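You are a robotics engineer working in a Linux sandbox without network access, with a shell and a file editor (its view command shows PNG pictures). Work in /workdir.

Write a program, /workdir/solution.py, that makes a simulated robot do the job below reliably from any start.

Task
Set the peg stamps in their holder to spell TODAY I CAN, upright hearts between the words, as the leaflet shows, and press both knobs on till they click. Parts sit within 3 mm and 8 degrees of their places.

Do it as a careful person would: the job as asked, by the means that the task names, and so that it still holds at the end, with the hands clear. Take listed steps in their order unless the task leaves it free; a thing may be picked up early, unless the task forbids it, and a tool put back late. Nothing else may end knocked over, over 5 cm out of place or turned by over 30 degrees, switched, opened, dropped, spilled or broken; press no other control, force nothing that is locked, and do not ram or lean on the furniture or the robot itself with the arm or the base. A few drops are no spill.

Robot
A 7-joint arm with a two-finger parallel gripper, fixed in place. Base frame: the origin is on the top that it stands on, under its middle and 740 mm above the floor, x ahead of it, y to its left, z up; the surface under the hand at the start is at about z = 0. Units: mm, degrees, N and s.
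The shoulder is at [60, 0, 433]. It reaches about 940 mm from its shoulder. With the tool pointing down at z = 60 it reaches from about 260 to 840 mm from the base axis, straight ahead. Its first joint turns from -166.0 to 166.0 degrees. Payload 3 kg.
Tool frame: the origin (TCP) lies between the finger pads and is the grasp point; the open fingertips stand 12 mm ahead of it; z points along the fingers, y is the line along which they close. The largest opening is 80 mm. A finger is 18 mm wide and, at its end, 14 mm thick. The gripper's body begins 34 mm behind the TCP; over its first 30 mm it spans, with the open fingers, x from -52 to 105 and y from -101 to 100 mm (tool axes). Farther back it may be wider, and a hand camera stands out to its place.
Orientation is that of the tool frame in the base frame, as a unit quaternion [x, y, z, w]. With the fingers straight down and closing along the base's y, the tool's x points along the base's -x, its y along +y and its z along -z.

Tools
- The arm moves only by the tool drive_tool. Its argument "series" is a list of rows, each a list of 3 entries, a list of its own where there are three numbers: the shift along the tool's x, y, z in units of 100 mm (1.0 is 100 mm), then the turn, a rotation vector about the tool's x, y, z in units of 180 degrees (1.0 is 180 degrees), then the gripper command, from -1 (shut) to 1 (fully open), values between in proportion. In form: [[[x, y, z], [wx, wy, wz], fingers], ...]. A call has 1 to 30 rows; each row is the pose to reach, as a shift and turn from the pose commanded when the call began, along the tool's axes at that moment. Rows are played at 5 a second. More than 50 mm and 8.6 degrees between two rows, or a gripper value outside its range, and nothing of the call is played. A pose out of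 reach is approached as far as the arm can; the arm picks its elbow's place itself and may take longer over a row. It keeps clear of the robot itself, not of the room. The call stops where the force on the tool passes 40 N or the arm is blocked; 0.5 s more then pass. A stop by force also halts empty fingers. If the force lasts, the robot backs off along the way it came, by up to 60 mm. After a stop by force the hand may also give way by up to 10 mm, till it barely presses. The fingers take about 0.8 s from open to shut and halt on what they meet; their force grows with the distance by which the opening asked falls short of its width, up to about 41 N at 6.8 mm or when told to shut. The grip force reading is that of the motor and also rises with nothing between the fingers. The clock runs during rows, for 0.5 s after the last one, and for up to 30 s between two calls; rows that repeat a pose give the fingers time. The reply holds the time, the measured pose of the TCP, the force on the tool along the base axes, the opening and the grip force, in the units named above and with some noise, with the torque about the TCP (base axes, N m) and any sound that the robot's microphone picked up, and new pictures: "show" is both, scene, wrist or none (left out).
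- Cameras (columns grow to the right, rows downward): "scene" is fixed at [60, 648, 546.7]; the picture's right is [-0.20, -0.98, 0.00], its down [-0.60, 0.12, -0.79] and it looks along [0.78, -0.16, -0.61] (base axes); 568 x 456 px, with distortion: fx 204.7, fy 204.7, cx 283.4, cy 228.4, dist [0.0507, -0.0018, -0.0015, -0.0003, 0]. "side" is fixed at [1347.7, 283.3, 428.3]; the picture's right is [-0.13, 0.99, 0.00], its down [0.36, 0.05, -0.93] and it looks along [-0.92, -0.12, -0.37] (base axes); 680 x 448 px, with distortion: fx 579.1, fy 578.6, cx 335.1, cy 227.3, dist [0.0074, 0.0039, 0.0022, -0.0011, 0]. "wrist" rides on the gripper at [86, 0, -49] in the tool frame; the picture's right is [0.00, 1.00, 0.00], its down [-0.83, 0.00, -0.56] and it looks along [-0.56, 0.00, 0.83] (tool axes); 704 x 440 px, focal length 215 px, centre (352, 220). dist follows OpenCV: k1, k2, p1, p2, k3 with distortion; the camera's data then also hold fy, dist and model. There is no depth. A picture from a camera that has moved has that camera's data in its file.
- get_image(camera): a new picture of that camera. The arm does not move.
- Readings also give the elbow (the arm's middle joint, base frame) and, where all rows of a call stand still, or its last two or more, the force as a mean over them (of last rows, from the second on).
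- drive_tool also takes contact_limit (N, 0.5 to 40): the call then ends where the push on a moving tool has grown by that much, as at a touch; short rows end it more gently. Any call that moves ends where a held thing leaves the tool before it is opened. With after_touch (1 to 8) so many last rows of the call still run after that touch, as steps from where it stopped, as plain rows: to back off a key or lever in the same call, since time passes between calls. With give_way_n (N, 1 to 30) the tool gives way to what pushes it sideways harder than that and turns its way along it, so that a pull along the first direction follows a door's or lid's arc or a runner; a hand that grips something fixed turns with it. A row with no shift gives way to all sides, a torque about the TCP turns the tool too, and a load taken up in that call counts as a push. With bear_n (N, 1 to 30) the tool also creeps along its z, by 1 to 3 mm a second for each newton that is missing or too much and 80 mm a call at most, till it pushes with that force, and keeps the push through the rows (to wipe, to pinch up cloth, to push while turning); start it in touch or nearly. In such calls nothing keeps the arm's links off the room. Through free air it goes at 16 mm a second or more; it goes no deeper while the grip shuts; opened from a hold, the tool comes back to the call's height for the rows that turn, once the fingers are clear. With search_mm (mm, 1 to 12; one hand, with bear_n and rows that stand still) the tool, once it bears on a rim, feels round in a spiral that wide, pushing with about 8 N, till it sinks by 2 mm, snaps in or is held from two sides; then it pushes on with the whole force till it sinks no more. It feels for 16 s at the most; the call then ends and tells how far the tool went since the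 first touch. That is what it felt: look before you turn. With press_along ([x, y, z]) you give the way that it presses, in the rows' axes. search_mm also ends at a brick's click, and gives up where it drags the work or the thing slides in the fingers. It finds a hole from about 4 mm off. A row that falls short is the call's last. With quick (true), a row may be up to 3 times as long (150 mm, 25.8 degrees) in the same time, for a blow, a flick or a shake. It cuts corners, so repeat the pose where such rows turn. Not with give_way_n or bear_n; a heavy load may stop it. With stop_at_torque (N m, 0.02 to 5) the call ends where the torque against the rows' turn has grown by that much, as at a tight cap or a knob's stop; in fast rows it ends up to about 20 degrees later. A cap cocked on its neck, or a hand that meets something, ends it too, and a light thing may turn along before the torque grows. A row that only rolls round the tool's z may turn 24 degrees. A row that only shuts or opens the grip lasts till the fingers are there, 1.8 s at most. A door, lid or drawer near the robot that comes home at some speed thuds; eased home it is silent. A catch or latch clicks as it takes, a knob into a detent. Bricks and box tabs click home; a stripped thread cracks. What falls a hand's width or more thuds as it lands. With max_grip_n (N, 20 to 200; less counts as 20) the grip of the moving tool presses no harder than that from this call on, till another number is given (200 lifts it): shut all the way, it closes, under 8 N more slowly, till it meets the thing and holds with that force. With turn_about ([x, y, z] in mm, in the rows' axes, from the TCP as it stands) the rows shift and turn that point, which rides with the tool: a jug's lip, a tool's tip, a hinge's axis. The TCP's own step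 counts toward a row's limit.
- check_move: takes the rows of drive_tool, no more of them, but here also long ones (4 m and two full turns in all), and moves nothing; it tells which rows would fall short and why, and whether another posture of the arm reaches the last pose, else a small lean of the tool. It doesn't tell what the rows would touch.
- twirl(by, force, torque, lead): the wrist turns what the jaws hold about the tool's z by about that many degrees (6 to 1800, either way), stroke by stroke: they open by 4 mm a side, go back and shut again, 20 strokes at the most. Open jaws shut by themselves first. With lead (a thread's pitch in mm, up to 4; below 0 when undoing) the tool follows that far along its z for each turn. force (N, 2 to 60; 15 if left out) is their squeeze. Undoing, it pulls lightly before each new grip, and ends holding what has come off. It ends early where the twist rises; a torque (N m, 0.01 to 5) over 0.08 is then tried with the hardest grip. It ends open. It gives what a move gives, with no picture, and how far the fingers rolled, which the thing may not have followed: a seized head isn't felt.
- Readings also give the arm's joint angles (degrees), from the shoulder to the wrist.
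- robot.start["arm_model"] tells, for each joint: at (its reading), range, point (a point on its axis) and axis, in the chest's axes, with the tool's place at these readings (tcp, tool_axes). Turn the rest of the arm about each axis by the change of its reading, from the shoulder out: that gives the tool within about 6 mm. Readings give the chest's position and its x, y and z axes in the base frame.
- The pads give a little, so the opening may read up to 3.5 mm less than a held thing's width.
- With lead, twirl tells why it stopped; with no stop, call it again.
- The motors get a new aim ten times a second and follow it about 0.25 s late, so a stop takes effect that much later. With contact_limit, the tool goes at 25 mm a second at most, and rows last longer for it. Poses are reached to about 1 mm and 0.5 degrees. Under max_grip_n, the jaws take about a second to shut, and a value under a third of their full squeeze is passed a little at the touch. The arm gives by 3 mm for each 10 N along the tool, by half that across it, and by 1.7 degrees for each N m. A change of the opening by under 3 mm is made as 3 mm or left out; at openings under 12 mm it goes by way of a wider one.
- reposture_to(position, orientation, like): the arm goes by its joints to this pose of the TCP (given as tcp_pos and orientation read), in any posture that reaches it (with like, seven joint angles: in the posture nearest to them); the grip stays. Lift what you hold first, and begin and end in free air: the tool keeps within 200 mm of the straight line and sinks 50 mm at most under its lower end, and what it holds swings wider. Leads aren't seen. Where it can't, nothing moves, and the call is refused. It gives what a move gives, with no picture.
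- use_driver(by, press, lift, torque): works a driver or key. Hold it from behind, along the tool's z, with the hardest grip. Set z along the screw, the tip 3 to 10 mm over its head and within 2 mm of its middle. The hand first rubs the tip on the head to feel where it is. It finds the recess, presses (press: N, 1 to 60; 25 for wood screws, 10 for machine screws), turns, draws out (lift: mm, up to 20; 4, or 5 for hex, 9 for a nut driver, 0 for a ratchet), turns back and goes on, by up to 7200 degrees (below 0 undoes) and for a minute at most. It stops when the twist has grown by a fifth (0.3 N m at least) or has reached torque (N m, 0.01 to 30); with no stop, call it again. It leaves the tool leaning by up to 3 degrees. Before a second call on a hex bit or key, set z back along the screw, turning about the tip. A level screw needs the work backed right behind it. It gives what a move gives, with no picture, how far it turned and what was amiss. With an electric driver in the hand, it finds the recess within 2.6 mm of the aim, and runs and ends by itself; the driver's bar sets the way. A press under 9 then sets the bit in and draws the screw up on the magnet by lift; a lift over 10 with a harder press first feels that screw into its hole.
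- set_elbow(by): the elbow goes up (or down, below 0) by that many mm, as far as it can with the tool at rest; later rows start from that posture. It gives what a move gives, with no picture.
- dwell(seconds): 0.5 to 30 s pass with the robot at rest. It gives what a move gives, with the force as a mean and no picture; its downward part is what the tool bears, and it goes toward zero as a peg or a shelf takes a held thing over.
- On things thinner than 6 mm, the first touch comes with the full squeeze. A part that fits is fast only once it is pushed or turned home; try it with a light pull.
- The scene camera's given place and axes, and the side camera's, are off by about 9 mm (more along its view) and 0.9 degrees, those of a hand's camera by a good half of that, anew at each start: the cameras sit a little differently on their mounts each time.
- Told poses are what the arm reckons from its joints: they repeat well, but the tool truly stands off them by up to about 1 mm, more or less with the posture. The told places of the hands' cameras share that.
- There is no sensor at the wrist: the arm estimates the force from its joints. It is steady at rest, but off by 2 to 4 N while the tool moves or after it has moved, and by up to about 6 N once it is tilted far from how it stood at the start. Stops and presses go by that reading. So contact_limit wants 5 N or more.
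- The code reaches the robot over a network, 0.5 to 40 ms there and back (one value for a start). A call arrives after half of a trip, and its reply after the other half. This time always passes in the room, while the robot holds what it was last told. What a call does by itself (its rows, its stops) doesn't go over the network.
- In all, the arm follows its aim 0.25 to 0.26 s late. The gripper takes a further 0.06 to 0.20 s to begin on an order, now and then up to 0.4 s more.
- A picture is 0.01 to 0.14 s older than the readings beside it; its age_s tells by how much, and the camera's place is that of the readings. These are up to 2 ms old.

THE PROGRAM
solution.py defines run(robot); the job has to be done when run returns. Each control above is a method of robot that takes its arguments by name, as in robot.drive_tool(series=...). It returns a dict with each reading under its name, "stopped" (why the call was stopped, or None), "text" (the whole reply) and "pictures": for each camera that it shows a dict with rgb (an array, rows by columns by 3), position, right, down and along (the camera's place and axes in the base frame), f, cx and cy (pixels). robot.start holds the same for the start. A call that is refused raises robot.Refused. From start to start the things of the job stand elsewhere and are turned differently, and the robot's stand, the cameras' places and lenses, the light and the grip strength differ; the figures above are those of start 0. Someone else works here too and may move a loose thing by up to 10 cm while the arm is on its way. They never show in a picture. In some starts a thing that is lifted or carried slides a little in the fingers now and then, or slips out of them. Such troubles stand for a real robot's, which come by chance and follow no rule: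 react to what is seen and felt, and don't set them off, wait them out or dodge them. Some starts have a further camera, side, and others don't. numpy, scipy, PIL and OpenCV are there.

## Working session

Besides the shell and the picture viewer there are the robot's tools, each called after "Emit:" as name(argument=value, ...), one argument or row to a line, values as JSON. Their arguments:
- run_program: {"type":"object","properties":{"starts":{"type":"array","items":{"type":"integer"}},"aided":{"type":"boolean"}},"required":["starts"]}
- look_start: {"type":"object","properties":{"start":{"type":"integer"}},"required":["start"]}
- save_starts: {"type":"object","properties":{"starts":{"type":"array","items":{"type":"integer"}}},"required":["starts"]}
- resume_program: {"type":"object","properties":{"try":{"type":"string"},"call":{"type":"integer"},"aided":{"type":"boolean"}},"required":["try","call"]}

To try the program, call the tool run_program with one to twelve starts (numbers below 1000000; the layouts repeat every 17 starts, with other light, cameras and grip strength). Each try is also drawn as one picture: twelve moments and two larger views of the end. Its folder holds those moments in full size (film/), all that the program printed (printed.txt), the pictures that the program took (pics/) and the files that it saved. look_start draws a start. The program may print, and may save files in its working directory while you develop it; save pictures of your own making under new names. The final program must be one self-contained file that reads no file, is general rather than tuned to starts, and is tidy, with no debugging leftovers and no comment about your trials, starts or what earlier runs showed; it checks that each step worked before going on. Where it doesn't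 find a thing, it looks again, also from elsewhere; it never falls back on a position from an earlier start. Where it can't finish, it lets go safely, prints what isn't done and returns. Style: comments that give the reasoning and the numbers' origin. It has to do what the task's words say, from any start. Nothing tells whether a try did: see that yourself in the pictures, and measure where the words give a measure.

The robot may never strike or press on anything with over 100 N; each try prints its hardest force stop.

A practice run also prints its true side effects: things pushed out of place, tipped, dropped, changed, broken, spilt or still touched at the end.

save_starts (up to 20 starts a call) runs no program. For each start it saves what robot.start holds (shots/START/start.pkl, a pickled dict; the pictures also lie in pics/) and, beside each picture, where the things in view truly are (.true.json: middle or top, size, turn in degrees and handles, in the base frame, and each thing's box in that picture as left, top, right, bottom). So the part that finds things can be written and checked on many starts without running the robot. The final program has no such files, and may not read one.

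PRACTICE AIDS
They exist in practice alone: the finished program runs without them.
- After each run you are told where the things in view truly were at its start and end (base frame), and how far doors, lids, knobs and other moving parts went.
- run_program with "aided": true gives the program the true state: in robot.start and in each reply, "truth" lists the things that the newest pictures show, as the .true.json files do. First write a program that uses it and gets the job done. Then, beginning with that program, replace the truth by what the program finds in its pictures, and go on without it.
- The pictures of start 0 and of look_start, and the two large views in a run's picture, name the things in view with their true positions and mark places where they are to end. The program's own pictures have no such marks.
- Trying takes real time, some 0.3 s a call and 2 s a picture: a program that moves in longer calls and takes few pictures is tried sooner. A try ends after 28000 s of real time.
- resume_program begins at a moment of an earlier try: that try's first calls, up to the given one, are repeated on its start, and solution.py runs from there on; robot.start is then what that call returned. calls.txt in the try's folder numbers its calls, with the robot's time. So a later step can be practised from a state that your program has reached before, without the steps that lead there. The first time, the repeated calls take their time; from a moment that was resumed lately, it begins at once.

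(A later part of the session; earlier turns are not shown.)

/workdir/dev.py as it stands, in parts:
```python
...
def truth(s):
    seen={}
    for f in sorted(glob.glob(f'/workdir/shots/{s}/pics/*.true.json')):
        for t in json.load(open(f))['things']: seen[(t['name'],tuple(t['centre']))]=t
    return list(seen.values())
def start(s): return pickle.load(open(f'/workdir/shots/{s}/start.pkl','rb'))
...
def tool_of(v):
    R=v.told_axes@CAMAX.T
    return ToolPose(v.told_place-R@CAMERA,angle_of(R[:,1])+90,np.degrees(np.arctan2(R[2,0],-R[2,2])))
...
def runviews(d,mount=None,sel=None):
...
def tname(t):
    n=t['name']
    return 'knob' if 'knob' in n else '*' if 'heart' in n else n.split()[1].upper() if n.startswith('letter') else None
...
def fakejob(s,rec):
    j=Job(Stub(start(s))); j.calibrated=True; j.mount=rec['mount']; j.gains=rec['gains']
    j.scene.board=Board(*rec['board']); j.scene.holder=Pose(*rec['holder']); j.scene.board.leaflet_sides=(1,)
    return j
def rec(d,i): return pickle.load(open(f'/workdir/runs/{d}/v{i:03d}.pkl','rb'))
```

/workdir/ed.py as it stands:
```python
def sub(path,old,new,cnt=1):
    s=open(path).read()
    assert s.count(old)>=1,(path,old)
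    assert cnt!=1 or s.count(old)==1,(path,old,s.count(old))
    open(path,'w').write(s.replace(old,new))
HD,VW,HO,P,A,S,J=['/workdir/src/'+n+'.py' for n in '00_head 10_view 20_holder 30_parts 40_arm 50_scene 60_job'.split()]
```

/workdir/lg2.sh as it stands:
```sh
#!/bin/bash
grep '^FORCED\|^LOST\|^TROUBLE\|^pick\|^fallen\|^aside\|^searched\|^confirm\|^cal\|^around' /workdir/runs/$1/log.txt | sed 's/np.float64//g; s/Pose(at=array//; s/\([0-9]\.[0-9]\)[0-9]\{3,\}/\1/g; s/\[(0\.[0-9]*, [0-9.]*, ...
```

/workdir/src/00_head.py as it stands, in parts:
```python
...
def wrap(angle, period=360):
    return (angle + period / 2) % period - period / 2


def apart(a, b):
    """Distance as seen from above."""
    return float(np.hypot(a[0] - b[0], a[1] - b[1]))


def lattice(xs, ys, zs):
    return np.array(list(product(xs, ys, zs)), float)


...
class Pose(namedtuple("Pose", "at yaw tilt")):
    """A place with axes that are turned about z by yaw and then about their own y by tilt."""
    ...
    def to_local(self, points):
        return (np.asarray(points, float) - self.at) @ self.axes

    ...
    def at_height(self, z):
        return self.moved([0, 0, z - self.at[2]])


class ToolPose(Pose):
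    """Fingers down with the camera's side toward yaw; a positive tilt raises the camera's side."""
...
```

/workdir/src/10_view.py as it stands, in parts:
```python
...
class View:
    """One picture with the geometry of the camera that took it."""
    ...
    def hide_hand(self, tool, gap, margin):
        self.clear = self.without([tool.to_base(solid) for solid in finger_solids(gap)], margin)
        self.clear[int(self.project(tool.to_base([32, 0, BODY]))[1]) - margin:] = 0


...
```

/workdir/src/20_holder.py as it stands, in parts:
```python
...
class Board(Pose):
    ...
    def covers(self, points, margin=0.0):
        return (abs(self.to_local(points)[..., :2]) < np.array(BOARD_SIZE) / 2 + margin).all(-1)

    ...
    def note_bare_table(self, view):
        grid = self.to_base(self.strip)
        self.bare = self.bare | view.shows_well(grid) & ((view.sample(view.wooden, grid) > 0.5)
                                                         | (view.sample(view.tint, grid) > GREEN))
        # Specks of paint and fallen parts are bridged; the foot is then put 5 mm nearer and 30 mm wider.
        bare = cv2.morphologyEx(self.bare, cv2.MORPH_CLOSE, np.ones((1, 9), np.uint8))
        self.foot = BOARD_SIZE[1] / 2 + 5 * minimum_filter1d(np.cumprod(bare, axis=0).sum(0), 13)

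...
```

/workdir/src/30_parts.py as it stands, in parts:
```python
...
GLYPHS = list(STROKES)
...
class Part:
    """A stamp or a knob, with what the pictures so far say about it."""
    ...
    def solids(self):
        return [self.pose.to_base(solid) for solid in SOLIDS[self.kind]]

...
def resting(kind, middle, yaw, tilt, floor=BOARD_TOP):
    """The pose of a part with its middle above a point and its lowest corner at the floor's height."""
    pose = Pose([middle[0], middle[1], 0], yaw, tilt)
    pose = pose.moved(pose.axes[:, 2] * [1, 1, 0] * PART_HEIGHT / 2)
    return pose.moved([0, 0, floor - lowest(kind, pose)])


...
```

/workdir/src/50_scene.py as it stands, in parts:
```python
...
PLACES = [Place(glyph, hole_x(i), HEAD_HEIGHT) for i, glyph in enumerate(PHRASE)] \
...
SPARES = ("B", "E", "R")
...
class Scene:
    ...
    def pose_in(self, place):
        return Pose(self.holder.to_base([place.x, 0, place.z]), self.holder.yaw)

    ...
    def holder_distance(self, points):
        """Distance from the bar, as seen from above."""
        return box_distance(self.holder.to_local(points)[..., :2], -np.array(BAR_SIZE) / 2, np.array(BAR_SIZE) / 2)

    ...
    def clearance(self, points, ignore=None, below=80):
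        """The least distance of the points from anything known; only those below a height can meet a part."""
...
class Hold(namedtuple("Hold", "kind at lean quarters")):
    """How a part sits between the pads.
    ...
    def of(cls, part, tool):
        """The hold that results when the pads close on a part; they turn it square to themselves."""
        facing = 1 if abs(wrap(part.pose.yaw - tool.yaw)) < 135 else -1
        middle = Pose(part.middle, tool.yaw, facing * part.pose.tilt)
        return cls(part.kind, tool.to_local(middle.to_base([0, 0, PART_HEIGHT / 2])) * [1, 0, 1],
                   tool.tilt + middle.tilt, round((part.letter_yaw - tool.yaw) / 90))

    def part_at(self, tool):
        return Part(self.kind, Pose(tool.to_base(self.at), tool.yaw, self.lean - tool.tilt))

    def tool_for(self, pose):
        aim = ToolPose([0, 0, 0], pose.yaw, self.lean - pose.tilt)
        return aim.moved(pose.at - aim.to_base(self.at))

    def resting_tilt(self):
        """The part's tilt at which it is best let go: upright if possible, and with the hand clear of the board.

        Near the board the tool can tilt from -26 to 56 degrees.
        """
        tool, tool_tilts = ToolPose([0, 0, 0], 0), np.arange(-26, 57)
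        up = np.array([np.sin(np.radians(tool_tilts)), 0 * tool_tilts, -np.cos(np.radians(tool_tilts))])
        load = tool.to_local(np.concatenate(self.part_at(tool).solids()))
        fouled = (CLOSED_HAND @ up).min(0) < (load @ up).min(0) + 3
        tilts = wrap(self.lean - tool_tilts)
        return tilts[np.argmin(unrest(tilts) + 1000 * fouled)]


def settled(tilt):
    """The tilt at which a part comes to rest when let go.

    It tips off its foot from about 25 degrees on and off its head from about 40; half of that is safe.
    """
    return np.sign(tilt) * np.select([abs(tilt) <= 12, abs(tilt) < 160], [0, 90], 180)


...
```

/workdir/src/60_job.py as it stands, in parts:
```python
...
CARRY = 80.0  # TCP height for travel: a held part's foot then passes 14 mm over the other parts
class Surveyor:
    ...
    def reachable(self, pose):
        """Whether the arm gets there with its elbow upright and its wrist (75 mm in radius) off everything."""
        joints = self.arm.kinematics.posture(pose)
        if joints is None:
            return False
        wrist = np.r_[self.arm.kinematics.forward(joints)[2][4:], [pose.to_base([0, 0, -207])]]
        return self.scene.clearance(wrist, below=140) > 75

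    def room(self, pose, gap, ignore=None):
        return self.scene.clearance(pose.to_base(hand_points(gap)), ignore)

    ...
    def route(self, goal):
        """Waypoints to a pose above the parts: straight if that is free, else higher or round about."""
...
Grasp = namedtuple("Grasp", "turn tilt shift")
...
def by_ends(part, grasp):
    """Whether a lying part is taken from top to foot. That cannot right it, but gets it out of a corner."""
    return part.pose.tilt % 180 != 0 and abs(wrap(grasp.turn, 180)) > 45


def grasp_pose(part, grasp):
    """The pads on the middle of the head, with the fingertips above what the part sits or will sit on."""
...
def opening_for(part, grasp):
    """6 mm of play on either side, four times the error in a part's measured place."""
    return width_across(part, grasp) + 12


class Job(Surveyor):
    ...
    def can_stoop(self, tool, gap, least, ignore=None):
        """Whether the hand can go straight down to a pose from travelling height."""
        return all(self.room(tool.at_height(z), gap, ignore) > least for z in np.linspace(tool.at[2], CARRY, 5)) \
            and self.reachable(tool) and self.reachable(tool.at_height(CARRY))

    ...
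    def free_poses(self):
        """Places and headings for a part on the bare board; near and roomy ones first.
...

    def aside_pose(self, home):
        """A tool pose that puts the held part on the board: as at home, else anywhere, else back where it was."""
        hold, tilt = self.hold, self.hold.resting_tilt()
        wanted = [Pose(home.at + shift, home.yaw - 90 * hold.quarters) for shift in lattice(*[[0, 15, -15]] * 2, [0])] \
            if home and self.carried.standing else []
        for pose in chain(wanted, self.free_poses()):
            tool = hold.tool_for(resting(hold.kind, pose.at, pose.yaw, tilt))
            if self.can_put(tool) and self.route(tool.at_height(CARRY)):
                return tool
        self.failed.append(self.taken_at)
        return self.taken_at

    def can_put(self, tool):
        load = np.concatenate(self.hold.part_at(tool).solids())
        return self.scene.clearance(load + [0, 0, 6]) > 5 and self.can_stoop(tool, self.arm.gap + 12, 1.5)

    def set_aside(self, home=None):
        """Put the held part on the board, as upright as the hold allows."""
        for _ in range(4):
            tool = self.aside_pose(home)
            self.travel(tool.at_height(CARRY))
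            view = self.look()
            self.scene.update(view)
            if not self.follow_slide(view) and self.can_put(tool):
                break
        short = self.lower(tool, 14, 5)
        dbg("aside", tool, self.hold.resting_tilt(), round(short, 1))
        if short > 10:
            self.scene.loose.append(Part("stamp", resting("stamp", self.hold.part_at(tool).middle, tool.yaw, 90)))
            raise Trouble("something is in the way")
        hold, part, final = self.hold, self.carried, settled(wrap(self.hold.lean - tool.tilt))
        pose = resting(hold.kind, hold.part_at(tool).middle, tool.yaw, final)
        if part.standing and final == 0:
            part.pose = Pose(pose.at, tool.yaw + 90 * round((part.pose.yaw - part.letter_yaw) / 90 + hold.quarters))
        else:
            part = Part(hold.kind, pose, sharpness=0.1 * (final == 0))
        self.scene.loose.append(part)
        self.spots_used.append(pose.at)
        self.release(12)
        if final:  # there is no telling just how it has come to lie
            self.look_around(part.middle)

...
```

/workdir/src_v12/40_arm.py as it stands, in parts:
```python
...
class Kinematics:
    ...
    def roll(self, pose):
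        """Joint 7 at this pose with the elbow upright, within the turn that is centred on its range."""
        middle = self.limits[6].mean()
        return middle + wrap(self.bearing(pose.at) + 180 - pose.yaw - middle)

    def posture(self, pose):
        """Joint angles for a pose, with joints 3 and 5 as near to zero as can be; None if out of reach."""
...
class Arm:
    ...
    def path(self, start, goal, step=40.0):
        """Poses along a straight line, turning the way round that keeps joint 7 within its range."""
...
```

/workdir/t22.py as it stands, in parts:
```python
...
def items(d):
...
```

Emit:
run_program(
  starts=[3,7,10],
  aided=true,
)

```text
start 3: the program ran to its end; ended at 1301 s after 942 calls; force stops 0; side effects: none; picture: runs/016_start3/film.png
truly, at the start (base frame, mm): stamp holder middle [426.0, 334.0, 19.0], turned 46.0 degrees; letter t stamp middle [624.0, 475.0, 22.0], turned -173.0 degrees; letter o stamp middle [241.0, 166.0, 22.0], turned 50.0 degrees; letter d stamp middle [384.0, 112.0, 22.0], turned -121.0 degrees; letter a stamp middle [739.0, 477.0, 22.0], turned 40.0 degrees; letter y stamp middle [342.0, 68.0, 22.0], turned 46.0 degrees; heart stamp middle [243.0, 67.0, 22.0], turned -134.0 degrees; letter i stamp middle [689.0, 525.0, 22.0], turned 51.0 degrees; heart stamp middle [634.0, 369.0, 22.0], turned 46.0 degrees; letter c stamp middle [267.0, 116.0, 22.0], turned -22.0 degrees; letter a stamp middle [186.0, 104.0, 22.0], turned -127.0 degrees; letter n stamp middle [590.0, 524.0, 22.0], turned 42.0 degrees; holder knob middle [474.0, 204.0, 22.0], turned 46.0 degrees; holder knob middle [567.0, 304.0, 22.0], turned -176.0 degrees; letter b stamp middle [293.0, 18.0, 22.0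], turned 46.0 degrees; stamping board middle [451.0, 310.0, 3.0], turned 46.0 degrees
truly, at the end (base frame, mm): stamp holder middle [426.0, 334.0, 19.0], turned 46.0 degrees; letter t stamp middle [339.0, 245.0, 23.0], turned 46.0 degrees; letter o stamp middle [357.0, 262.0, 23.0], turned 46.0 degrees; letter d stamp middle [373.0, 281.0, 23.0], turned 46.0 degrees; letter a stamp middle [496.0, 406.0, 23.0], turned 46.0 degrees; letter y stamp middle [409.0, 316.0, 23.0], turned 46.0 degrees; heart stamp middle [426.0, 334.0, 23.0], turned 45.0 degrees; letter i stamp middle [444.0, 352.0, 23.0], turned 46.0 degrees; heart stamp middle [461.0, 370.0, 23.0], turned 46.0 degrees; letter c stamp middle [478.0, 388.0, 23.0], turned 46.0 degrees; letter a stamp middle [391.0, 298.0, 23.0], turned 46.0 degrees; letter n stamp middle [513.0, 424.0, 23.0], turned 47.0 degrees; holder knob middle [313.0, 218.0, 38.0], turned 105.0 degrees; holder knob middle [539.0, 450.0, 38.0], turned -41.0 degrees; letter b stamp middle [293.0, 18.0, 22.0], turned 46.0 degrees; stamping board middle [451.0, 310.0, 3.0], turned 46.0 degrees
Looking again: forced.
Looking again: the part has slipped out of the fingers.
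Looking again: forced.
Looking again: forced.
Looking again: forced.
Looking again: forced.
Looking again: forced.
Looking again: forced.
Looking again: forced.
Looking again: the knob is not where it was.
Looking again: the knob is not where it was.
Looking again: the knob is not where it was.
Taking stock again: no knob is on the map.
Done: the holder reads TODAY I CAN and both knobs have clicked.

start 7: the program ran to its end; ended at 4716 s after 2983 calls; force stops 0; side effects: none; picture: runs/016_start7/film.png
truly, at the start (base frame, mm): stamp holder middle [533.0, 124.0, 19.0], turned 175.0 degrees; letter t stamp middle [309.0, 210.0, 22.0], turned -45.0 degrees; letter o stamp middle [781.0, 87.0, 22.0], turned 179.0 degrees; letter d stamp middle [713.0, 234.0, 22.0], turned -95.0 degrees; letter a stamp middle [225.0, 277.0, 22.0], turned 169.0 degrees; letter y stamp middle [793.0, 227.0, 22.0], turned 175.0 degrees; heart stamp middle [848.0, 171.0, 22.0], turned -84.0 degrees; letter i stamp middle [219.0, 207.0, 22.0], turned 180.0 degrees; heart stamp middle [375.0, 264.0, 22.0], turned 175.0 degrees; letter c stamp middle [787.0, 157.0, 22.0], turned 85.0 degrees; letter a stamp middle [851.0, 81.0, 22.0], turned 178.0 degrees; letter n stamp middle [283.0, 131.0, 22.0], turned 171.0 degrees; holder knob middle [604.0, 243.0, 22.0], turned 175.0 degrees; holder knob middle [476.0, 239.0, 22.0], turned 100.0 degrees; stamping board middle [536.0, 159.0, 3.0], turned 175.0 degrees; prompt stamp leaflet middle [440.0, -183.0, 133.0], turned -180.0 degrees
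truly, at the end (base frame, mm): stamp holder middle [533.0, 124.0, 19.0], turned 175.0 degrees; letter t stamp middle [657.0, 113.0, 23.0], turned 174.0 degrees; letter o stamp middle [632.0, 115.0, 23.0], turned -5.0 degrees; letter d stamp middle [608.0, 117.0, 23.0], turned 174.0 degrees; letter a stamp middle [434.0, 132.0, 23.0], turned 174.0 degrees; letter y stamp middle [558.0, 121.0, 23.0], turned 174.0 degrees; heart stamp middle [534.0, 124.0, 23.0], turned 175.0 degrees; letter i stamp middle [508.0, 126.0, 23.0], turned 175.0 degrees; heart stamp middle [484.0, 128.0, 23.0], turned 174.0 degrees; letter c stamp middle [459.0, 130.0, 23.0], turned 174.0 degrees; letter a stamp middle [583.0, 119.0, 23.0], turned 174.0 degrees; letter n stamp middle [409.0, 135.0, 23.0], turned 174.0 degrees; holder knob middle [467.0, 50.0, 21.0], turned 7.0 degrees; holder knob middle [695.0, 109.0, 38.0], turned 147.0 degrees; stamping board middle [536.0, 159.0, 3.0], turned 175.0 degrees; prompt stamp leaflet middle [440.0, -183.0, 133.0], turned -180.0 degrees
Looking again: forced.
Looking again: forced.
Looking again: forced.
Looking again: forced.
Looking again: forced.
Looking again: forced.
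Taking stock again: no * is on the map.
Looking again: the A is not where it was.
Taking stock again: no Y is on the map.
Taking stock again: the * does not get to its place.
Taking stock again: the * does not get to its place.
Taking stock again: the * does not get to its place.
Taking stock again: the * does not get to its place.
Looking again: forced.
Taking stock again: the knob does not get to its place.
Taking stock again: the knob does not get to its place.
Not done: the knob is not in its place.

start 10: the program ran to its end; ended at 5705 s after 3502 calls; force stops 0; side effects: none; picture: runs/016_start10/film.png
truly, at the start (base frame, mm): stamp holder middle [437.0, 325.0, 19.0], turned 42.0 degrees; letter t stamp middle [660.0, 452.0, 22.0], turned 42.0 degrees; letter o stamp middle [224.0, 172.0, 22.0], turned 34.0 degrees; letter d stamp middle [394.0, 119.0, 22.0], turned 132.0 degrees; letter a stamp middle [759.0, 446.0, 22.0], turned 36.0 degrees; letter y stamp middle [330.0, 81.0, 22.0], turned 72.0 degrees; heart stamp middle [250.0, 67.0, 22.0], turned -78.0 degrees; letter i stamp middle [712.0, 498.0, 22.0], turned 47.0 degrees; heart stamp middle [646.0, 370.0, 22.0], turned 56.0 degrees; letter c stamp middle [288.0, 117.0, 22.0], turned -48.0 degrees; letter a stamp middle [189.0, 123.0, 22.0], turned 45.0 degrees; letter n stamp middle [613.0, 504.0, 22.0], turned 38.0 degrees; holder knob middle [476.0, 192.0, 22.0], turned 42.0 degrees; holder knob middle [566.0, 273.0, 22.0], turned 42.0 degrees; stamping board middle [461.0, 299.0, 3.0], turned 42.0 degrees; letter b stamp middle [283.0, 19.0, 22.0], turned 42.0 degrees
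truly, at the end (base frame, mm): stamp holder middle [438.0, 320.0, 19.0], turned 41.0 degrees; letter t stamp middle [456.0, 457.0, 18.0], turned 124.0 degrees; letter o stamp middle [362.0, 255.0, 23.0], turned 41.0 degrees; letter d stamp middle [381.0, 271.0, 23.0], turned 41.0 degrees; letter a stamp middle [400.0, 288.0, 23.0], turned 41.0 degrees; letter y stamp middle [625.0, 283.0, 18.0], turned 43.0 degrees; heart stamp middle [476.0, 352.0, 23.0], turned 41.0 degrees; letter i stamp middle [457.0, 337.0, 23.0], turned 42.0 degrees; heart stamp middle [438.0, 321.0, 23.0], turned 41.0 degrees; letter c stamp middle [495.0, 369.0, 23.0], turned 41.0 degrees; letter a stamp middle [514.0, 386.0, 23.0], turned 41.0 degrees; letter n stamp middle [533.0, 402.0, 23.0], turned -139.0 degrees; holder knob middle [476.0, 192.0, 22.0], turned 42.0 degrees; holder knob middle [566.0, 273.0, 22.0], turned 42.0 degrees; stamping board middle [461.0, 300.0, 3.0], turned 42.0 degrees; letter r stamp middle [666.0, 551.0, 22.0], turned 42.0 degrees
Looking again: forced.
Taking stock again: the T does not get to its place.
Looking again: forced.
Looking again: forced.
Looking again: forced.
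Taking stock again: the Y does not get to its place.
Looking again: forced.
Taking stock again: the * does not get to its place.
Looking again: forced.
Taking stock again: the N does not get to its place.
Taking stock again: the T does not get to its place.
Taking stock again: the Y does not get to its place.
Taking stock again: the T does not get to its place.
Looking again: forced.
Looking again: the stamp is not where it was.
Taking stock again: the Y does not get to its place.
Not done: the T is not in its place; the Y is not in its place; the knob is not in its place; the knob is not in its place.
```

```bash
cd /workdir; ./lg2.sh 016_start10 170 | grep -v '^confirm\|^fallen\|^around' | head -60; echo; ./lg2.sh 016_start7 170 | grep -v '^confirm\|^fallen\|^around' | sed -n '/FORCED 5/,$p' | head -80
```

```text
cal [ 5.33  5.02 -1.39 -0.53  0.12  0.29] ([436.69, 324.96,  22.  ]), yaw=41.8, tilt=0.0) [1.   0.98 0.99 1.   0.99 0.97]
pick T ([660.19, 450.81,  37.  ]), yaw=-47.9, tilt=0.0) Grasp(turn=270, tilt=0, shift=0) True
FORCED 0 letter t stamp [511.0, 314.0, 18.0] [ 45. -22.  12.] 110.0 90
LOST forced
pick stamp ([504.97, 328.53,  17.49]), yaw=111.1, tilt=91.3) Grasp(turn=180, tilt=0, shift=0) False
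aside Tool([487.71, 276.09,  25.95]), yaw=287.2, tilt=1.0) -89.5 -1.3
pick stamp ([485.06, 283.86,  18.03]), yaw=107.7, tilt=90.9) Grasp(turn=180, tilt=0, shift=0) False
aside Tool([487.57, 276.55,  25.86]), yaw=287.2, tilt=3.0) -89.9 -0.9
pick stamp ([484.68, 283.84,  18.18]), yaw=106.7, tilt=90.5) Grasp(turn=180, tilt=0, shift=0) False
aside Tool([542.38, 217.44,  26.62]), yaw=278.6, tilt=3.0) -90.2 -1.3
pick stamp ([541.08, 225.02,  17.39]), yaw=97.6, tilt=91.0) Grasp(turn=180, tilt=0, shift=0) False
aside Tool([542.42, 217.23,  26.1 ]), yaw=278.6, tilt=-1.0) -89.9 -1.6
pick stamp ([541.31, 225.46,  17.48]), yaw=99.3, tilt=90.6) Grasp(turn=180, tilt=0, shift=0) False
aside Tool([630.41, 299.7 ,  24.38]), yaw=282.0, tilt=-1.0) -89.6 0.0
pick stamp ([628.72, 307.53,  17.84]), yaw=101.5, tilt=90.7) Grasp(turn=180, tilt=0, shift=0) False
aside Tool([630.37, 299.87,  24.2 ]), yaw=282.0, tilt=2.0) -89.7 0.6
pick stamp ([628.42, 306.62,  17.46]), yaw=102.9, tilt=90.8) Grasp(turn=180, tilt=0, shift=0) False
aside Tool([589.3 , 343.95,  24.47]), yaw=287.3, tilt=-1.0) -89.7 0.0
pick stamp ([587.27, 351.41,  18.03]), yaw=105.8, tilt=90.6) Grasp(turn=180, tilt=0, shift=0) False
aside Tool([575.68, 358.43,  24.24]), yaw=289.1, tilt=-1.0) -89.5 0.7
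pick stamp ([572.79, 366.62,  18.18]), yaw=108.6, tilt=91.0) Grasp(turn=180, tilt=0, shift=0) False
aside Tool([451.39, 462.41,  24.49]), yaw=304.0, tilt=5.0) -90.3 1.0
pick stamp ([447.59, 468.25,  18.  ]), yaw=124.0, tilt=90.8) Grasp(turn=180, tilt=0, shift=0) False
aside Tool([480.97, 489.43,  24.1 ]), yaw=303.6, tilt=-1.0) -89.8 0.8
pick stamp ([476.41, 497.03,  17.65]), yaw=123.1, tilt=90.6) Grasp(turn=180, tilt=0, shift=0) False
aside Tool([480.96, 489.43,  24.31]), yaw=303.6, tilt=-1.0) -89.6 0.3
TROUBLE the T does not get to its place
pick O ([223.63, 172.91,  37.  ]), yaw=33.5, tilt=0.0) Grasp(turn=0, tilt=-10, shift=0) True
pick D ([393.43, 118.35,  37.  ]), yaw=-48.2, tilt=0.0) Grasp(turn=0, tilt=0, shift=0) True
FORCED 1 letter d stamp [446.0, 280.0, 18.0] [-26.  -4.  12.] 46.0 90
LOST forced
pick stamp ([456.03, 291.35,  17.67]), yaw=47.5, tilt=91.0) Grasp(turn=90, tilt=0, shift=0) False
aside Tool([399.45, 161.46,  23.98]), yaw=130.4, tilt=1.0) 90.0 0.8
pick stamp ([411.57, 170.31,  16.87]), yaw=39.8, tilt=91.7) Grasp(turn=180, tilt=0, shift=0) False
aside Tool([403.95, 137.62,  24.63]), yaw=216.5, tilt=-2.0) -89.7 -0.0
pick stamp ([410.72, 142.36,  18.18]), yaw=37.3, tilt=90.3) Grasp(turn=180, tilt=0, shift=0) False
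aside Tool([429.43, 106.33,  26.13]), yaw=210.8, tilt=0.0) -90.4 -0.6
pick stamp ([437.15, 110.9 ,  18.23]), yaw=30.4, tilt=88.9) Grasp(turn=0, tilt=-26, shift=0) False
aside Tool([430.07, 105.14,  33.62]), yaw=195.8, tilt=55.9) 6.8 1.4
pick stamp ([425.02, 103.7 ,  37.  ]), yaw=195.8, tilt=0.0) Grasp(turn=0, tilt=0, shift=0) True
pick D ([427.08, 104.49,  37.  ]), yaw=195.4, tilt=0.0) Grasp(turn=0, tilt=0, shift=0) True
pick A ([188.19, 122.6 ,  37.  ]), yaw=-45.0, tilt=0.0) Grasp(turn=246, tilt=40, shift=0) False
FORCED 2 letter a stamp [364.0, 324.0, 18.0] [-57.  84.  12.] -75.0 90
LOST forced
pick A ([758.99, 445.57,  37.  ]), yaw=36.1, tilt=0.0) Grasp(turn=0, tilt=20, shift=0) True
aside Tool([395.55, 401.28,  36.62]), yaw=50.0, tilt=19.9) 0.1 0.3
pick A ([396.44, 402.34,  37.  ]), yaw=50.0, tilt=0.0) Grasp(turn=0, tilt=0, shift=0) True
searched 0.1 [-0.93 -0.05  0.1 ]
pick Y ([329.22,  80.91,  37.  ]), yaw=-18.2, tilt=0.0) Grasp(turn=270, tilt=0, shift=0) True
FORCED 3 letter d stamp [382.0, 275.0, 23.0] [-76.  36.  17.] 42.0 0
LOST forced
pick stamp ([349.02, 319.64,  16.9 ]), yaw=193.5, tilt=94.6) Grasp(turn=-36, tilt=0, shift=6) False
aside Tool([326.68, 353.08,  24.64]), yaw=156.4, tilt=4.9) 89.8 1.4
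pick stamp ([322.99, 349.14,  18.62]), yaw=192.2, tilt=87.4) Grasp(turn=0, tilt=-26, shift=0) False
aside Tool([294.8 , 312.62,  33.75]), yaw=247.9, tilt=56.0) 5.3 1.2
pick stamp ([292.95, 308.05,  37.  ]), yaw=247.9, tilt=0.0) Grasp(turn=0, tilt=0, shift=0) True
pick stamp ([418.98, 180.91,   5.96]), yaw=81.2, tilt=180.0) Grasp(turn=270, tilt=-26, shift=0) False
aside Tool([413.98, 145.29,  24.05]), yaw=127.5, tilt=52.0) 102.1 0.8
pick stamp ([405.81, 156.41,  16.99]), yaw=127.2, tilt=92.2) Grasp(turn=0, tilt=0, shift=0) False
aside Tool([393.7 , 139.18,  24.68]), yaw=126.5, tilt=-4.0) 90.2 0.4

FORCED 5 heart stamp [498.0, 129.0, 34.0] [36. 39. 28.] 87.0 90
LOST forced
pick * ([848.61, 170.25,  37.  ]), yaw=95.9, tilt=0.0) Grasp(turn=90, tilt=-10, shift=0) False
aside Tool([705.94,  31.46,  35.7 ]), yaw=182.7, tilt=-9.9) 0.0 -0.2
pick * ([706.84,  31.51,  37.  ]), yaw=92.7, tilt=0.0) Grasp(turn=180, tilt=0, shift=0) True
pick stamp ([514.43, 129.65,  32.1 ]), yaw=-0.2, tilt=91.7) Grasp(turn=180, tilt=0, shift=0) False
aside Tool([494.55,  47.77,  24.28]), yaw=171.5, tilt=-2.0) -89.7 -1.0
pick I ([219.54, 207.09,  37.  ]), yaw=89.4, tilt=0.0) Grasp(turn=270, tilt=0, shift=0) True
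pick stamp ([502.98,  45.76,  17.52]), yaw=350.2, tilt=88.6) Grasp(turn=0, tilt=-26, shift=0) False
aside Tool([431.81,  53.06,  33.54]), yaw=173.2, tilt=56.0) 10.8 1.6
pick stamp ([427.71,  53.54,  37.  ]), yaw=173.2, tilt=0.0) Grasp(turn=0, tilt=0, shift=0) True
pick * ([428.43,  53.7 ,  37.  ]), yaw=172.2, tilt=0.0) Grasp(turn=0, tilt=0, shift=0) True
FORCED 7 letter y stamp [558.0, 121.0, 23.0] [-25.  42.  17.] 175.0 0
LOST forced
TROUBLE no * is on the map
pick C ([787.1 , 157.23,  37.  ]), yaw=84.7, tilt=0.0) Grasp(turn=180, tilt=0, shift=0) True
pick A ([225.6 , 275.63,  37.  ]), yaw=169.1, tilt=0.0) Grasp(turn=180, tilt=0, shift=0) True
LOST the A is not where it was
pick A ([192.31, 214.06,  37.  ]), yaw=86.5, tilt=0.0) Grasp(turn=270, tilt=-20, shift=0) True
pick N ([282.6, 131.5,  37. ]), yaw=80.8, tilt=0.0) Grasp(turn=270, tilt=0, shift=0) True
TROUBLE no Y is on the map
pick stamp ([522.18,  75.38,   5.4 ]), yaw=64.3, tilt=180.0) Grasp(turn=180, tilt=-15, shift=0) False
aside Tool([521.74,  73.97,  23.42]), yaw=242.2, tilt=-15.0) 111.9 0.2
pick stamp ([521.64,  75.32,   5.28]), yaw=62.8, tilt=180.0) Grasp(turn=180, tilt=0, shift=0) False
aside Tool([522.11,  75.78,  21.5 ]), yaw=242.2, tilt=0.0) 126.9 -0.5
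pick stamp ([522.51,  75.52,   4.8 ]), yaw=61.0, tilt=180.0) Grasp(turn=180, tilt=-15, shift=0) False
aside Tool([521.98,  75.07,  23.42]), yaw=241.7, tilt=-15.0) 112.1 0.1
pick stamp ([522.37,  76.47,   4.5 ]), yaw=61.6, tilt=180.0) Grasp(turn=180, tilt=0, shift=0) False
aside Tool([522.06,  76.16,  21.5 ]), yaw=243.6, tilt=0.0) 127.0 -0.2
pick stamp ([522.04,  76.24,   5.2 ]), yaw=62.4, tilt=180.0) Grasp(turn=180, tilt=15, shift=0) False
aside Tool([547.43,  43.83,  28.31]), yaw=290.1, tilt=-26.0) -138.9 -0.4
pick stamp ([545.45,  46.19,  17.4 ]), yaw=109.7, tilt=90.2) Grasp(turn=180, tilt=0, shift=0) False
aside Tool([584.7 ,  48.08,  24.49]), yaw=289.4, tilt=0.0) -90.1 -0.3
pick stamp ([581.06,  56.42,  17.29]), yaw=109.0, tilt=89.2) Grasp(turn=180, tilt=0, shift=0) False
aside Tool([584.66,  48.19,  24.45]), yaw=289.4, tilt=1.0) -90.2 -0.3
pick stamp ([582.86,  56.09,  17.16]), yaw=109.1, tilt=90.2) Grasp(turn=180, tilt=0, shift=0) False
aside Tool([644.7 ,  43.17,  24.32]), yaw=288.5, tilt=0.0) -90.0 -0.1
pick stamp ([643.01,  51.61,  16.82]), yaw=108.8, tilt=90.8) Grasp(turn=180, tilt=0, shift=0) False
aside Tool([684.57,  40.23,  24.41]), yaw=288.0, tilt=-1.0) -89.7 -0.2
pick stamp ([681.49,  47.88,  16.  ]), yaw=107.3, tilt=91.8) Grasp(turn=180, tilt=0, shift=0) False
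aside Tool([684.59,  40.17,  24.38]), yaw=288.0, tilt=-2.0) -89.7 -1.0
pick stamp ([681.38,  48.09,  16.66]), yaw=107.2, tilt=90.3) Grasp(turn=180, tilt=0, shift=0) False
aside Tool([684.65,  40.  ,  24.3 ]), yaw=288.0, tilt=0.0) -89.9 -0.8
pick stamp ([682.27,  47.86,  16.13]), yaw=106.0, tilt=91.7) Grasp(turn=180, tilt=0, shift=0) False
aside Tool([624.8 ,  44.52,  24.53]), yaw=288.8, tilt=-2.0) -89.8 -0.8
TROUBLE the * does not get to its place
pick stamp ([621.96,  52.58,  16.89]), yaw=109.1, tilt=91.4) Grasp(turn=180, tilt=0, shift=0) False
aside Tool([484.7 ,  55.98,  24.26]), yaw=291.5, tilt=-1.0) -90.4 -0.8
pick stamp ([480.82,  63.32,  17.28]), yaw=111.3, tilt=90.2) Grasp(turn=180, tilt=0, shift=0) False
aside Tool([424.93,  59.99,  24.61]), yaw=293.2, tilt=0.0) -90.1 -0.5
pick stamp ([420.84,  67.48,  17.42]), yaw=113.1, tilt=89.6) Grasp(turn=180, tilt=0, shift=0) False
aside Tool([376.14, 242.43,  24.88]), yaw=321.4, tilt=0.0) -89.6 -0.5
pick stamp ([369.12, 246.33,  17.56]), yaw=140.3, tilt=90.1) Grasp(turn=180, tilt=0, shift=0) False
aside Tool([399.32, 280.3 ,  24.15]), yaw=323.6, tilt=0.0) -90.2 -0.0
pick stamp ([391.99, 284.79,  17.67]), yaw=143.2, tilt=89.8) Grasp(turn=180, tilt=0, shift=0) False
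aside Tool([398.92, 280.59,  24.85]), yaw=323.6, tilt=0.0) -89.9 0.1
pick stamp ([391.73, 284.33,  17.44]), yaw=143.9, tilt=89.9) Grasp(turn=180, tilt=0, shift=0) False
aside Tool([376.2 , 242.38,  24.3 ]), yaw=321.4, tilt=0.0) -89.7 -0.3
pick stamp ([370.05, 246.84,  17.12]), yaw=141.3, tilt=90.9) Grasp(turn=180, tilt=0, shift=0) False
aside Tool([394.68, 221.48,  24.31]), yaw=317.4, tilt=-1.0) -89.6 -0.0
pick stamp ([387.53, 226.18,  17.43]), yaw=137.3, tilt=90.2) Grasp(turn=180, tilt=0, shift=0) False
aside Tool([395.06, 221.13,  24.95]), yaw=317.4, tilt=0.0) -90.0 -0.3
pick stamp ([389.69, 226.62,  17.47]), yaw=137.3, tilt=89.7) Grasp(turn=180, tilt=0, shift=0) False
aside Tool([398.91, 280.6 ,  24.44]), yaw=323.6, tilt=0.0) -89.5 -0.1
pick stamp ([392.31, 284.49,  18.08]), yaw=143.4, tilt=89.6) Grasp(turn=180, tilt=0, shift=0) False
aside Tool([398.99, 280.54,  24.52]), yaw=323.6, tilt=0.0) -89.6 0.4
pick stamp ([391.6 , 285.43,  17.62]), yaw=142.1, tilt=90.0) Grasp(turn=180, tilt=0, shift=0) False
aside Tool([440.4 , 297.62,  24.2 ]), yaw=322.1, tilt=0.0) -89.8 0.1
pick stamp ([433.96, 302.18,  18.03]), yaw=141.6, tilt=89.5) Grasp(turn=180, tilt=0, shift=0) False
aside Tool([440.95, 297.19,  24.09]), yaw=322.1, tilt=1.0) -90.2 0.6
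TROUBLE the * does not get to its place
pick stamp ([433.77, 301.69,  17.31]), yaw=142.8, tilt=91.6) Grasp(turn=180, tilt=0, shift=0) False
aside Tool([340.78, 304.02,  24.5 ]), yaw=331.3, tilt=-2.0) -89.5 0.3
pick stamp ([332.12, 308.07,  18.04]), yaw=151.3, tilt=89.4) Grasp(turn=180, tilt=0, shift=0) False
aside Tool([340.38, 304.24,  24.59]), yaw=331.3, tilt=0.0) -89.6 0.4
pick stamp ([332.69, 307.74,  17.86]), yaw=150.3, tilt=89.1) Grasp(turn=180, tilt=0, shift=0) False
aside Tool([239.94, 310.66,  24.3 ]), yaw=343.7, tilt=1.0) -90.3 0.1
pick stamp ([232.77, 312.62,  18.3 ]), yaw=162.6, tilt=89.7) Grasp(turn=180, tilt=0, shift=0) False
aside Tool([239.77, 310.71,  24.31]), yaw=343.7, tilt=1.0) -90.4 0.8
pick stamp ([231.98, 312.36,  18.15]), yaw=163.4, tilt=89.3) Grasp(turn=180, tilt=0, shift=0) False
```

```bash
cd /workdir; grep -n 'pic\|^pick stamp\|^aside' runs/016_start7/log.txt | cut -c1-110 | grep -B3 -A4 'tilt=180' | head -24; cat > t37.py <<'E'
from dev import *
r=rec('016_start7',150); j=fakejob(7,r); sc=j.scene
for i in range(9,40): 
    v=runviews('016_start7',sel=[i])[i] if 0 else None
sc.board.foot=np.full_like(sc.board.foot,200)
sc.filled={p for k,p in enumerate(PLACES[:11]) if k not in (7,)}
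for t in truth(7):
    n=tname(t)
    if n in SPARES or n=='knob': sc.loose.append(Part('knob' if n=='knob' else 'stamp',Pose(np.array(t['centre'])+[0,0,15],t['yaw']),1))
part=Part('stamp',Pose([522.18,75.38,5.4],64.3,180))
g=Grasp(180,-15,0); tool=grasp_pose(part,g); j.hold=Hold.of(part,tool); j.carried=part; j.taken_at=tool; j.arm.pose=tool.at_height(CARRY); j.arm.reading['finger_gap']=22; j.arm.opening=0
tilt=j.hold.resting_tilt(); print(j.hold,tilt)
from collections import Counter
C=Counter()
for pose in j.free_poses():
    t=j.hold.tool_for(resting('stamp',pose.at,pose.yaw,tilt)); load=np.concatenate(j.hold.part_at(t).solids())
    C[(sc.clearance(load+[0,0,6])>5, j.room(t,34)>1.5, j.arm.kinematics.posture(t) is not None, j.reachable(t), j.reachable(t.at_height(CARRY)))]+=1
for k,v in C.most_common(): print([int(a) for a in k],v)
print(t, j.room(t,34))
E
python3 t37.py
```

```text
487:  pic 75
489:  pic 76
493:  pic 77
500:pick stamp Pose(at=array([585.56,  46.86,   4.63]), yaw=55.128025379012925, tilt=180.0) Grasp(turn=270, ti
507:  pic 78
512:  pic 79
519:  pic 80
526:aside ToolPose(at=array([662.41, 238.78,  24.65]), yaw=276.3414031146321, tilt=52.99999999999997) 100.9639
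--
1373:  pic 221
1382:  pic 222
1387:  pic 223
1393:pick stamp Pose(at=array([522.18,  75.38,   5.4 ]), yaw=64.3137018103629, tilt=180.0) Grasp(turn=180, til
1395:  pic 224
1400:  pic 225
1405:  pic 226
1410:aside ToolPose(at=array([521.74,  73.97,  23.42]), yaw=242.23787895950258, tilt=-15.0) 111.97630583906363
1414:  pic 227
1417:  pic 228
1421:  pic 229
1429:pick stamp Pose(at=array([521.64,  75.32,   5.28]), yaw=62.872637344555905, tilt=180.0) Grasp(turn=180, t
1431:  pic 230
1436:  pic 231
1440:  pic 232
Hold(kind='stamp', at=array([ 2.91, -0.  , 17.88]), lean=-195.0, quarters=-2) 112.0
[1, 0, 0, 0, 0] 206
[1, 0, 1, 0, 1] 147
[1, 1, 0, 0, 0] 120
[1, 1, 1, 1, 1] 82
[1, 1, 0, 0, 1] 44
[1, 0, 1, 1, 1] 34
[1, 0, 0, 0, 1] 33
[1, 0, 1, 0, 0] 32
[1, 1, 1, 0, 1] 21
[1, 1, 1, 0, 0] 1
ToolPose(at=array([545.1 , 263.38,  25.09]), yaw=103.65641657501601, tilt=-307.0) -7.417984087622475
```

```bash
cd /workdir; python3 - <<'E'
from ed import *
sub(S,'aim = ToolPose([0, 0, 0], pose.yaw, self.lean - pose.tilt)','aim = ToolPose([0, 0, 0], pose.yaw, wrap(self.lean - pose.tilt))')
sub(J,'''            tool = hold.tool_for(resting(hold.kind, pose.at, pose.yaw, tilt))
            if self.can_put(tool) and self.route(tool.at_height(CARRY)):
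                return tool
''','''            tool = hold.tool_for(resting(hold.kind, pose.at, pose.yaw, tilt))
            outcome = Part(hold.kind, resting(hold.kind, pose.at, pose.yaw, settled(tilt)))
            if self.can_put(tool) and self.can_right(outcome) and self.route(tool.at_height(CARRY)):
                return tool
''')
sub(J,'''    def set_aside(self, home=None):
''','''    def can_right(self, part):
        """Whether a part would stand, or could be stood up at the next go even if it lands 10 degrees askew."""
        grasps = [Grasp(off + 180 * (part.pose.tilt < 0), -26, 0) for off in (-10, 10)]
        return part.pose.tilt == 0 or all(self.can_stoop(grasp_pose(part, g), opening_for(part, g), 3) for g in grasps)

    def set_aside(self, home=None):
''')
E
ls shots; python3 - <<'E'
import json,glob
print(len(glob.glob('/workdir/shots/*/start.pkl')))
E
cat > t38.py <<'E'
from dev import *
import time
RUN={int(d.split('start')[1]):d for d in sorted(os.listdir('runs')) if d[:3] in('010','011','012','014') and os.path.exists(f'runs/{d}/v020.pkl')}
def build(s):
    d=RUN[s]; r=rec(d,12); j=fakejob(s,r); sc=j.scene; seen={}
    for i in range(8,13):
        q=rec(d,i)
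        if q['hold']: break
        v=View(q['pic'],r['mount'],r['gains']); v.hide_hand(tool_of(v),q['gap'],2); sc.board.note_bare_table(v)
        for t in q['truth']:
            n=tname(t)
            if n and 'leaflet' not in t['name']: seen[(n,round(t['centre'][0]/30),round(t['centre'][1]/30))]=t
    parts=[]
    for (n,_,_),t in seen.items():
        p=Part('knob' if n=='knob' else 'stamp',Pose(np.array(t['centre'])+[0,0,15],t['yaw']),1)
        if n!='knob': p.votes[GLYPHS.index(n),0]=1
        if all(apart(p.middle,o.middle)>20 for o in parts): parts.append(p)
    return j,parts
def trial(j,parts,rng):
    sc=j.scene; k=rng.integers(13); sc.loose=[Part(p.kind,p.pose,1) for p in parts]
    for a,b in zip(sc.loose,parts): a.votes=b.votes
    sc.filled=set(PLACES[:k]); src=None
    for pl in PLACES[:k+1]:
        src=next((p for p in sc.loose if p.name==pl.name),None)
        if src: sc.loose.remove(src)
    if src is None: return None
    place=PLACES[k]; goal=sc.pose_in(place).at; kind=src.kind
    for _ in range(100):
        u=rng.choice([0,1,rng.uniform()]); at=src.middle*(1-u)+goal*u+np.r_[rng.normal(0,30,2),0]
        tilt=rng.choice([0,90,90,90,180]) if kind=='stamp' else rng.choice([0,74,74,74,180])
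        part=Part(kind,resting(kind,at,rng.uniform(0,360),tilt),sharpness=float(tilt==0))
        if tilt==0: part.votes=src.votes
        if sc.board.covers(at,-15) and sc.clearance(np.concatenate(part.solids())+[0,0,3])>0.5 and all(apart(part.middle,o.middle)>30 for o in sc.loose): break
    first=(place.name,sc.board.to_local(part.middle).round()[:2].tolist(),round(part.pose.yaw-sc.board.yaw),part.pose.tilt,round(sc.holder_distance(part.middle)))
    sc.loose.append(part); j.failed=[]; j.spots_used=[]; j.hold=None
    j.arm.pose=next(p for y in range(0,360,45) for p in [ToolPose([*sc.board.at[:2],110],y+rng.uniform(0,45))] if j.reachable(p))
    steps=[]
    for n in range(10):
        j.hold=None; j.arm.reading['finger_gap']=40
        for g,direct in islice(j.grasps(part,place),12):
            j.arm.opening=opening_for(part,g)
            if j.route(grasp_pose(part,g).at_height(CARRY)): break
        else: return first,steps+['NOGRASP']
        steps.append(tuple(g))
        if direct: return first,steps
        tool=grasp_pose(part,g); j.hold=Hold.of(part,tool); j.carried=part; j.taken_at=tool; j.arm.pose=tool.at_height(CARRY); j.arm.opening=0; j.arm.reading['finger_gap']=22
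        sc.loose.remove(part); t2=j.aside_pose(None)
        if t2 is tool: steps.append('BACK')
        final=settled(wrap(j.hold.lean-t2.tilt)); pose=resting(kind,j.hold.part_at(t2).middle,t2.yaw,final)
        if by_ends(part,g): pose=resting(kind,pose.at,part.pose.yaw+t2.yaw-tool.yaw,abs(part.pose.tilt)); final=90
        if final<0: pose=resting(kind,j.hold.part_at(t2).middle,t2.yaw+180,-final)
        if kind=='knob' and abs(final)==90: pose=resting(kind,pose.at,pose.yaw,74)
        part=Part(kind,pose,sharpness=float(final==0))
        if final==0 and kind=='stamp': part.votes=np.roll(src.votes,rng.integers(4) if not j.carried.standing else j.hold.quarters,axis=1)
        sc.loose.append(part); j.spots_used.append(pose.at); j.arm.pose=t2.at_height(CARRY)
    return first,steps+['LOOP']
from collections import Counter
C=Counter(); N=int(sys.argv[2])
for s in sorted(RUN)[int(sys.argv[1])::2]:
    j,parts=build(s); rng=np.random.default_rng(s); t0=time.time()
    for _ in range(N):
        r=trial(j,parts,rng)
        if r is None: continue
        first,steps=r; bad=isinstance(steps[-1],str); C[steps[-1] if bad else len(steps)]+=1
        if bad or len(steps)>4 or 'BACK' in steps: print(s,first,steps,flush=True)
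print(C)
E
(OMP_NUM_THREADS=1 timeout 550 python3 t38.py 0 12 > o0.txt 2>&1 &  OMP_NUM_THREADS=1 timeout 550 python3 t38.py 1 12 > o1.txt 2>&1; wait); cat o0.txt o1.txt | cut -c1-260
```

```text
0
1
10
11
12
13
14
15
16
2
3
4
5
6
7
8
9
17
0 ('I', [331.0, 13.0], 74, 90.0, 150) ['NOGRASP']
4 ('*', [-337.0, -47.0], 184, 180.0, 167) ['NOGRASP']
10 ('Y', [-276.0, -120.0], 8, 180.0, 159) [(270, -26, 0), 'BACK', (180, -15, 0), 'BACK', (180, 0, 0), 'BACK', (90, 0, 0), 'BACK', (90, 52, 0), (0, -26, 0), (90, 0, 0)]
16 ('C', [-249.0, -12.0], 137, 180.0, 88) [(180, -26, 0), 'BACK', (180, -15, 0), 'BACK', (270, -15, 0), 'BACK', (180, 0, 0), 'BACK', (90, 0, 0), 'BACK', (0, 0, 0), 'BACK', (180, 45, 0), (0, -26, 0), (0, 0, 0)]
Counter({3: 50, 2: 36, 1: 14, 4: 4, 'NOGRASP': 2, 11: 1, 15: 1})
3 ('*', [-275.0, -33.0], 96, 180.0, 103) [(180, -22, 0), 'BACK', (180, -22, 0), 'BACK', (0, 15, 0), (0, -26, 0), (90, 0, 0)]
9 ('A', [363.0, -48.0], -95, 90.0, 189) ['NOGRASP']
15 ('O', [-180.0, 2.0], 147, 180.0, 12) [(270, -15, 0), 'BACK', (180, 0, 0), 'BACK', (0, 0, 0), 'BACK', (0, -15, 0), 'BACK', (180, 15, 0), (0, -26, 0), (270, 0, 0)]
Counter({3: 46, 2: 26, 1: 18, 4: 3, 7: 1, 'NOGRASP': 1, 11: 1})
```

```bash
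cd /workdir; python3 - <<'E'
from ed import *
sub(S,'''    def resting_tilt(self):
''','''    def resting_tilt(self, steepest=56):
''')
sub(S,'np.arange(-26, 57)','np.arange(-26, steepest + 1)')
s=open(J).read()
a=s.index('    def aside_pose(self, home):'); b=s.index('    def can_put(self, tool):')
s=s[:a]+'''    def aside_pose(self, home):
        """A tool pose that puts the held part on the board: as at home, else anywhere, else back where it was."""
        hold = self.hold
        wanted = [Pose(home.at + shift, home.yaw - 90 * hold.quarters) for shift in lattice(*[[0, 15, -15]] * 2, [0])] \\
            if home and self.carried.standing else []
        for tilt in (hold.resting_tilt(), hold.resting_tilt(steepest=32)):  # a steep hand needs much more room
            for pose in chain(wanted, self.free_poses()):
                tool = hold.tool_for(resting(hold.kind, pose.at, pose.yaw, tilt))
                outcome = Part(hold.kind, resting(hold.kind, pose.at, pose.yaw, settled(tilt)))
                if self.can_put(tool) and self.can_right(outcome) and self.route(tool.at_height(CARRY)):
                    return tool
        self.failed.append(self.taken_at)
        return self.taken_at

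'''+s[b:]
open(J,'w').write(s)
E
(OMP_NUM_THREADS=1 timeout 570 python3 t38.py 0 20 > o0.txt 2>&1 &  OMP_NUM_THREADS=1 timeout 570 python3 t38.py 1 20 > o1.txt 2>&1; wait); cat o0.txt o1.txt | cut -c1-260
```

```text
0 ('I', [331.0, 13.0], 74, 90.0, 150) ['NOGRASP']
4 ('*', [-337.0, -47.0], 184, 180.0, 167) ['NOGRASP']
6 ('*', [-318.0, -60.0], 168, 90.0, 152) ['NOGRASP']
Counter({3: 87, 2: 57, 1: 26, 4: 7, 'NOGRASP': 3})
9 ('A', [363.0, -48.0], -95, 90.0, 189) ['NOGRASP']
Counter({3: 81, 2: 43, 1: 31, 4: 4, 'NOGRASP': 1})
```

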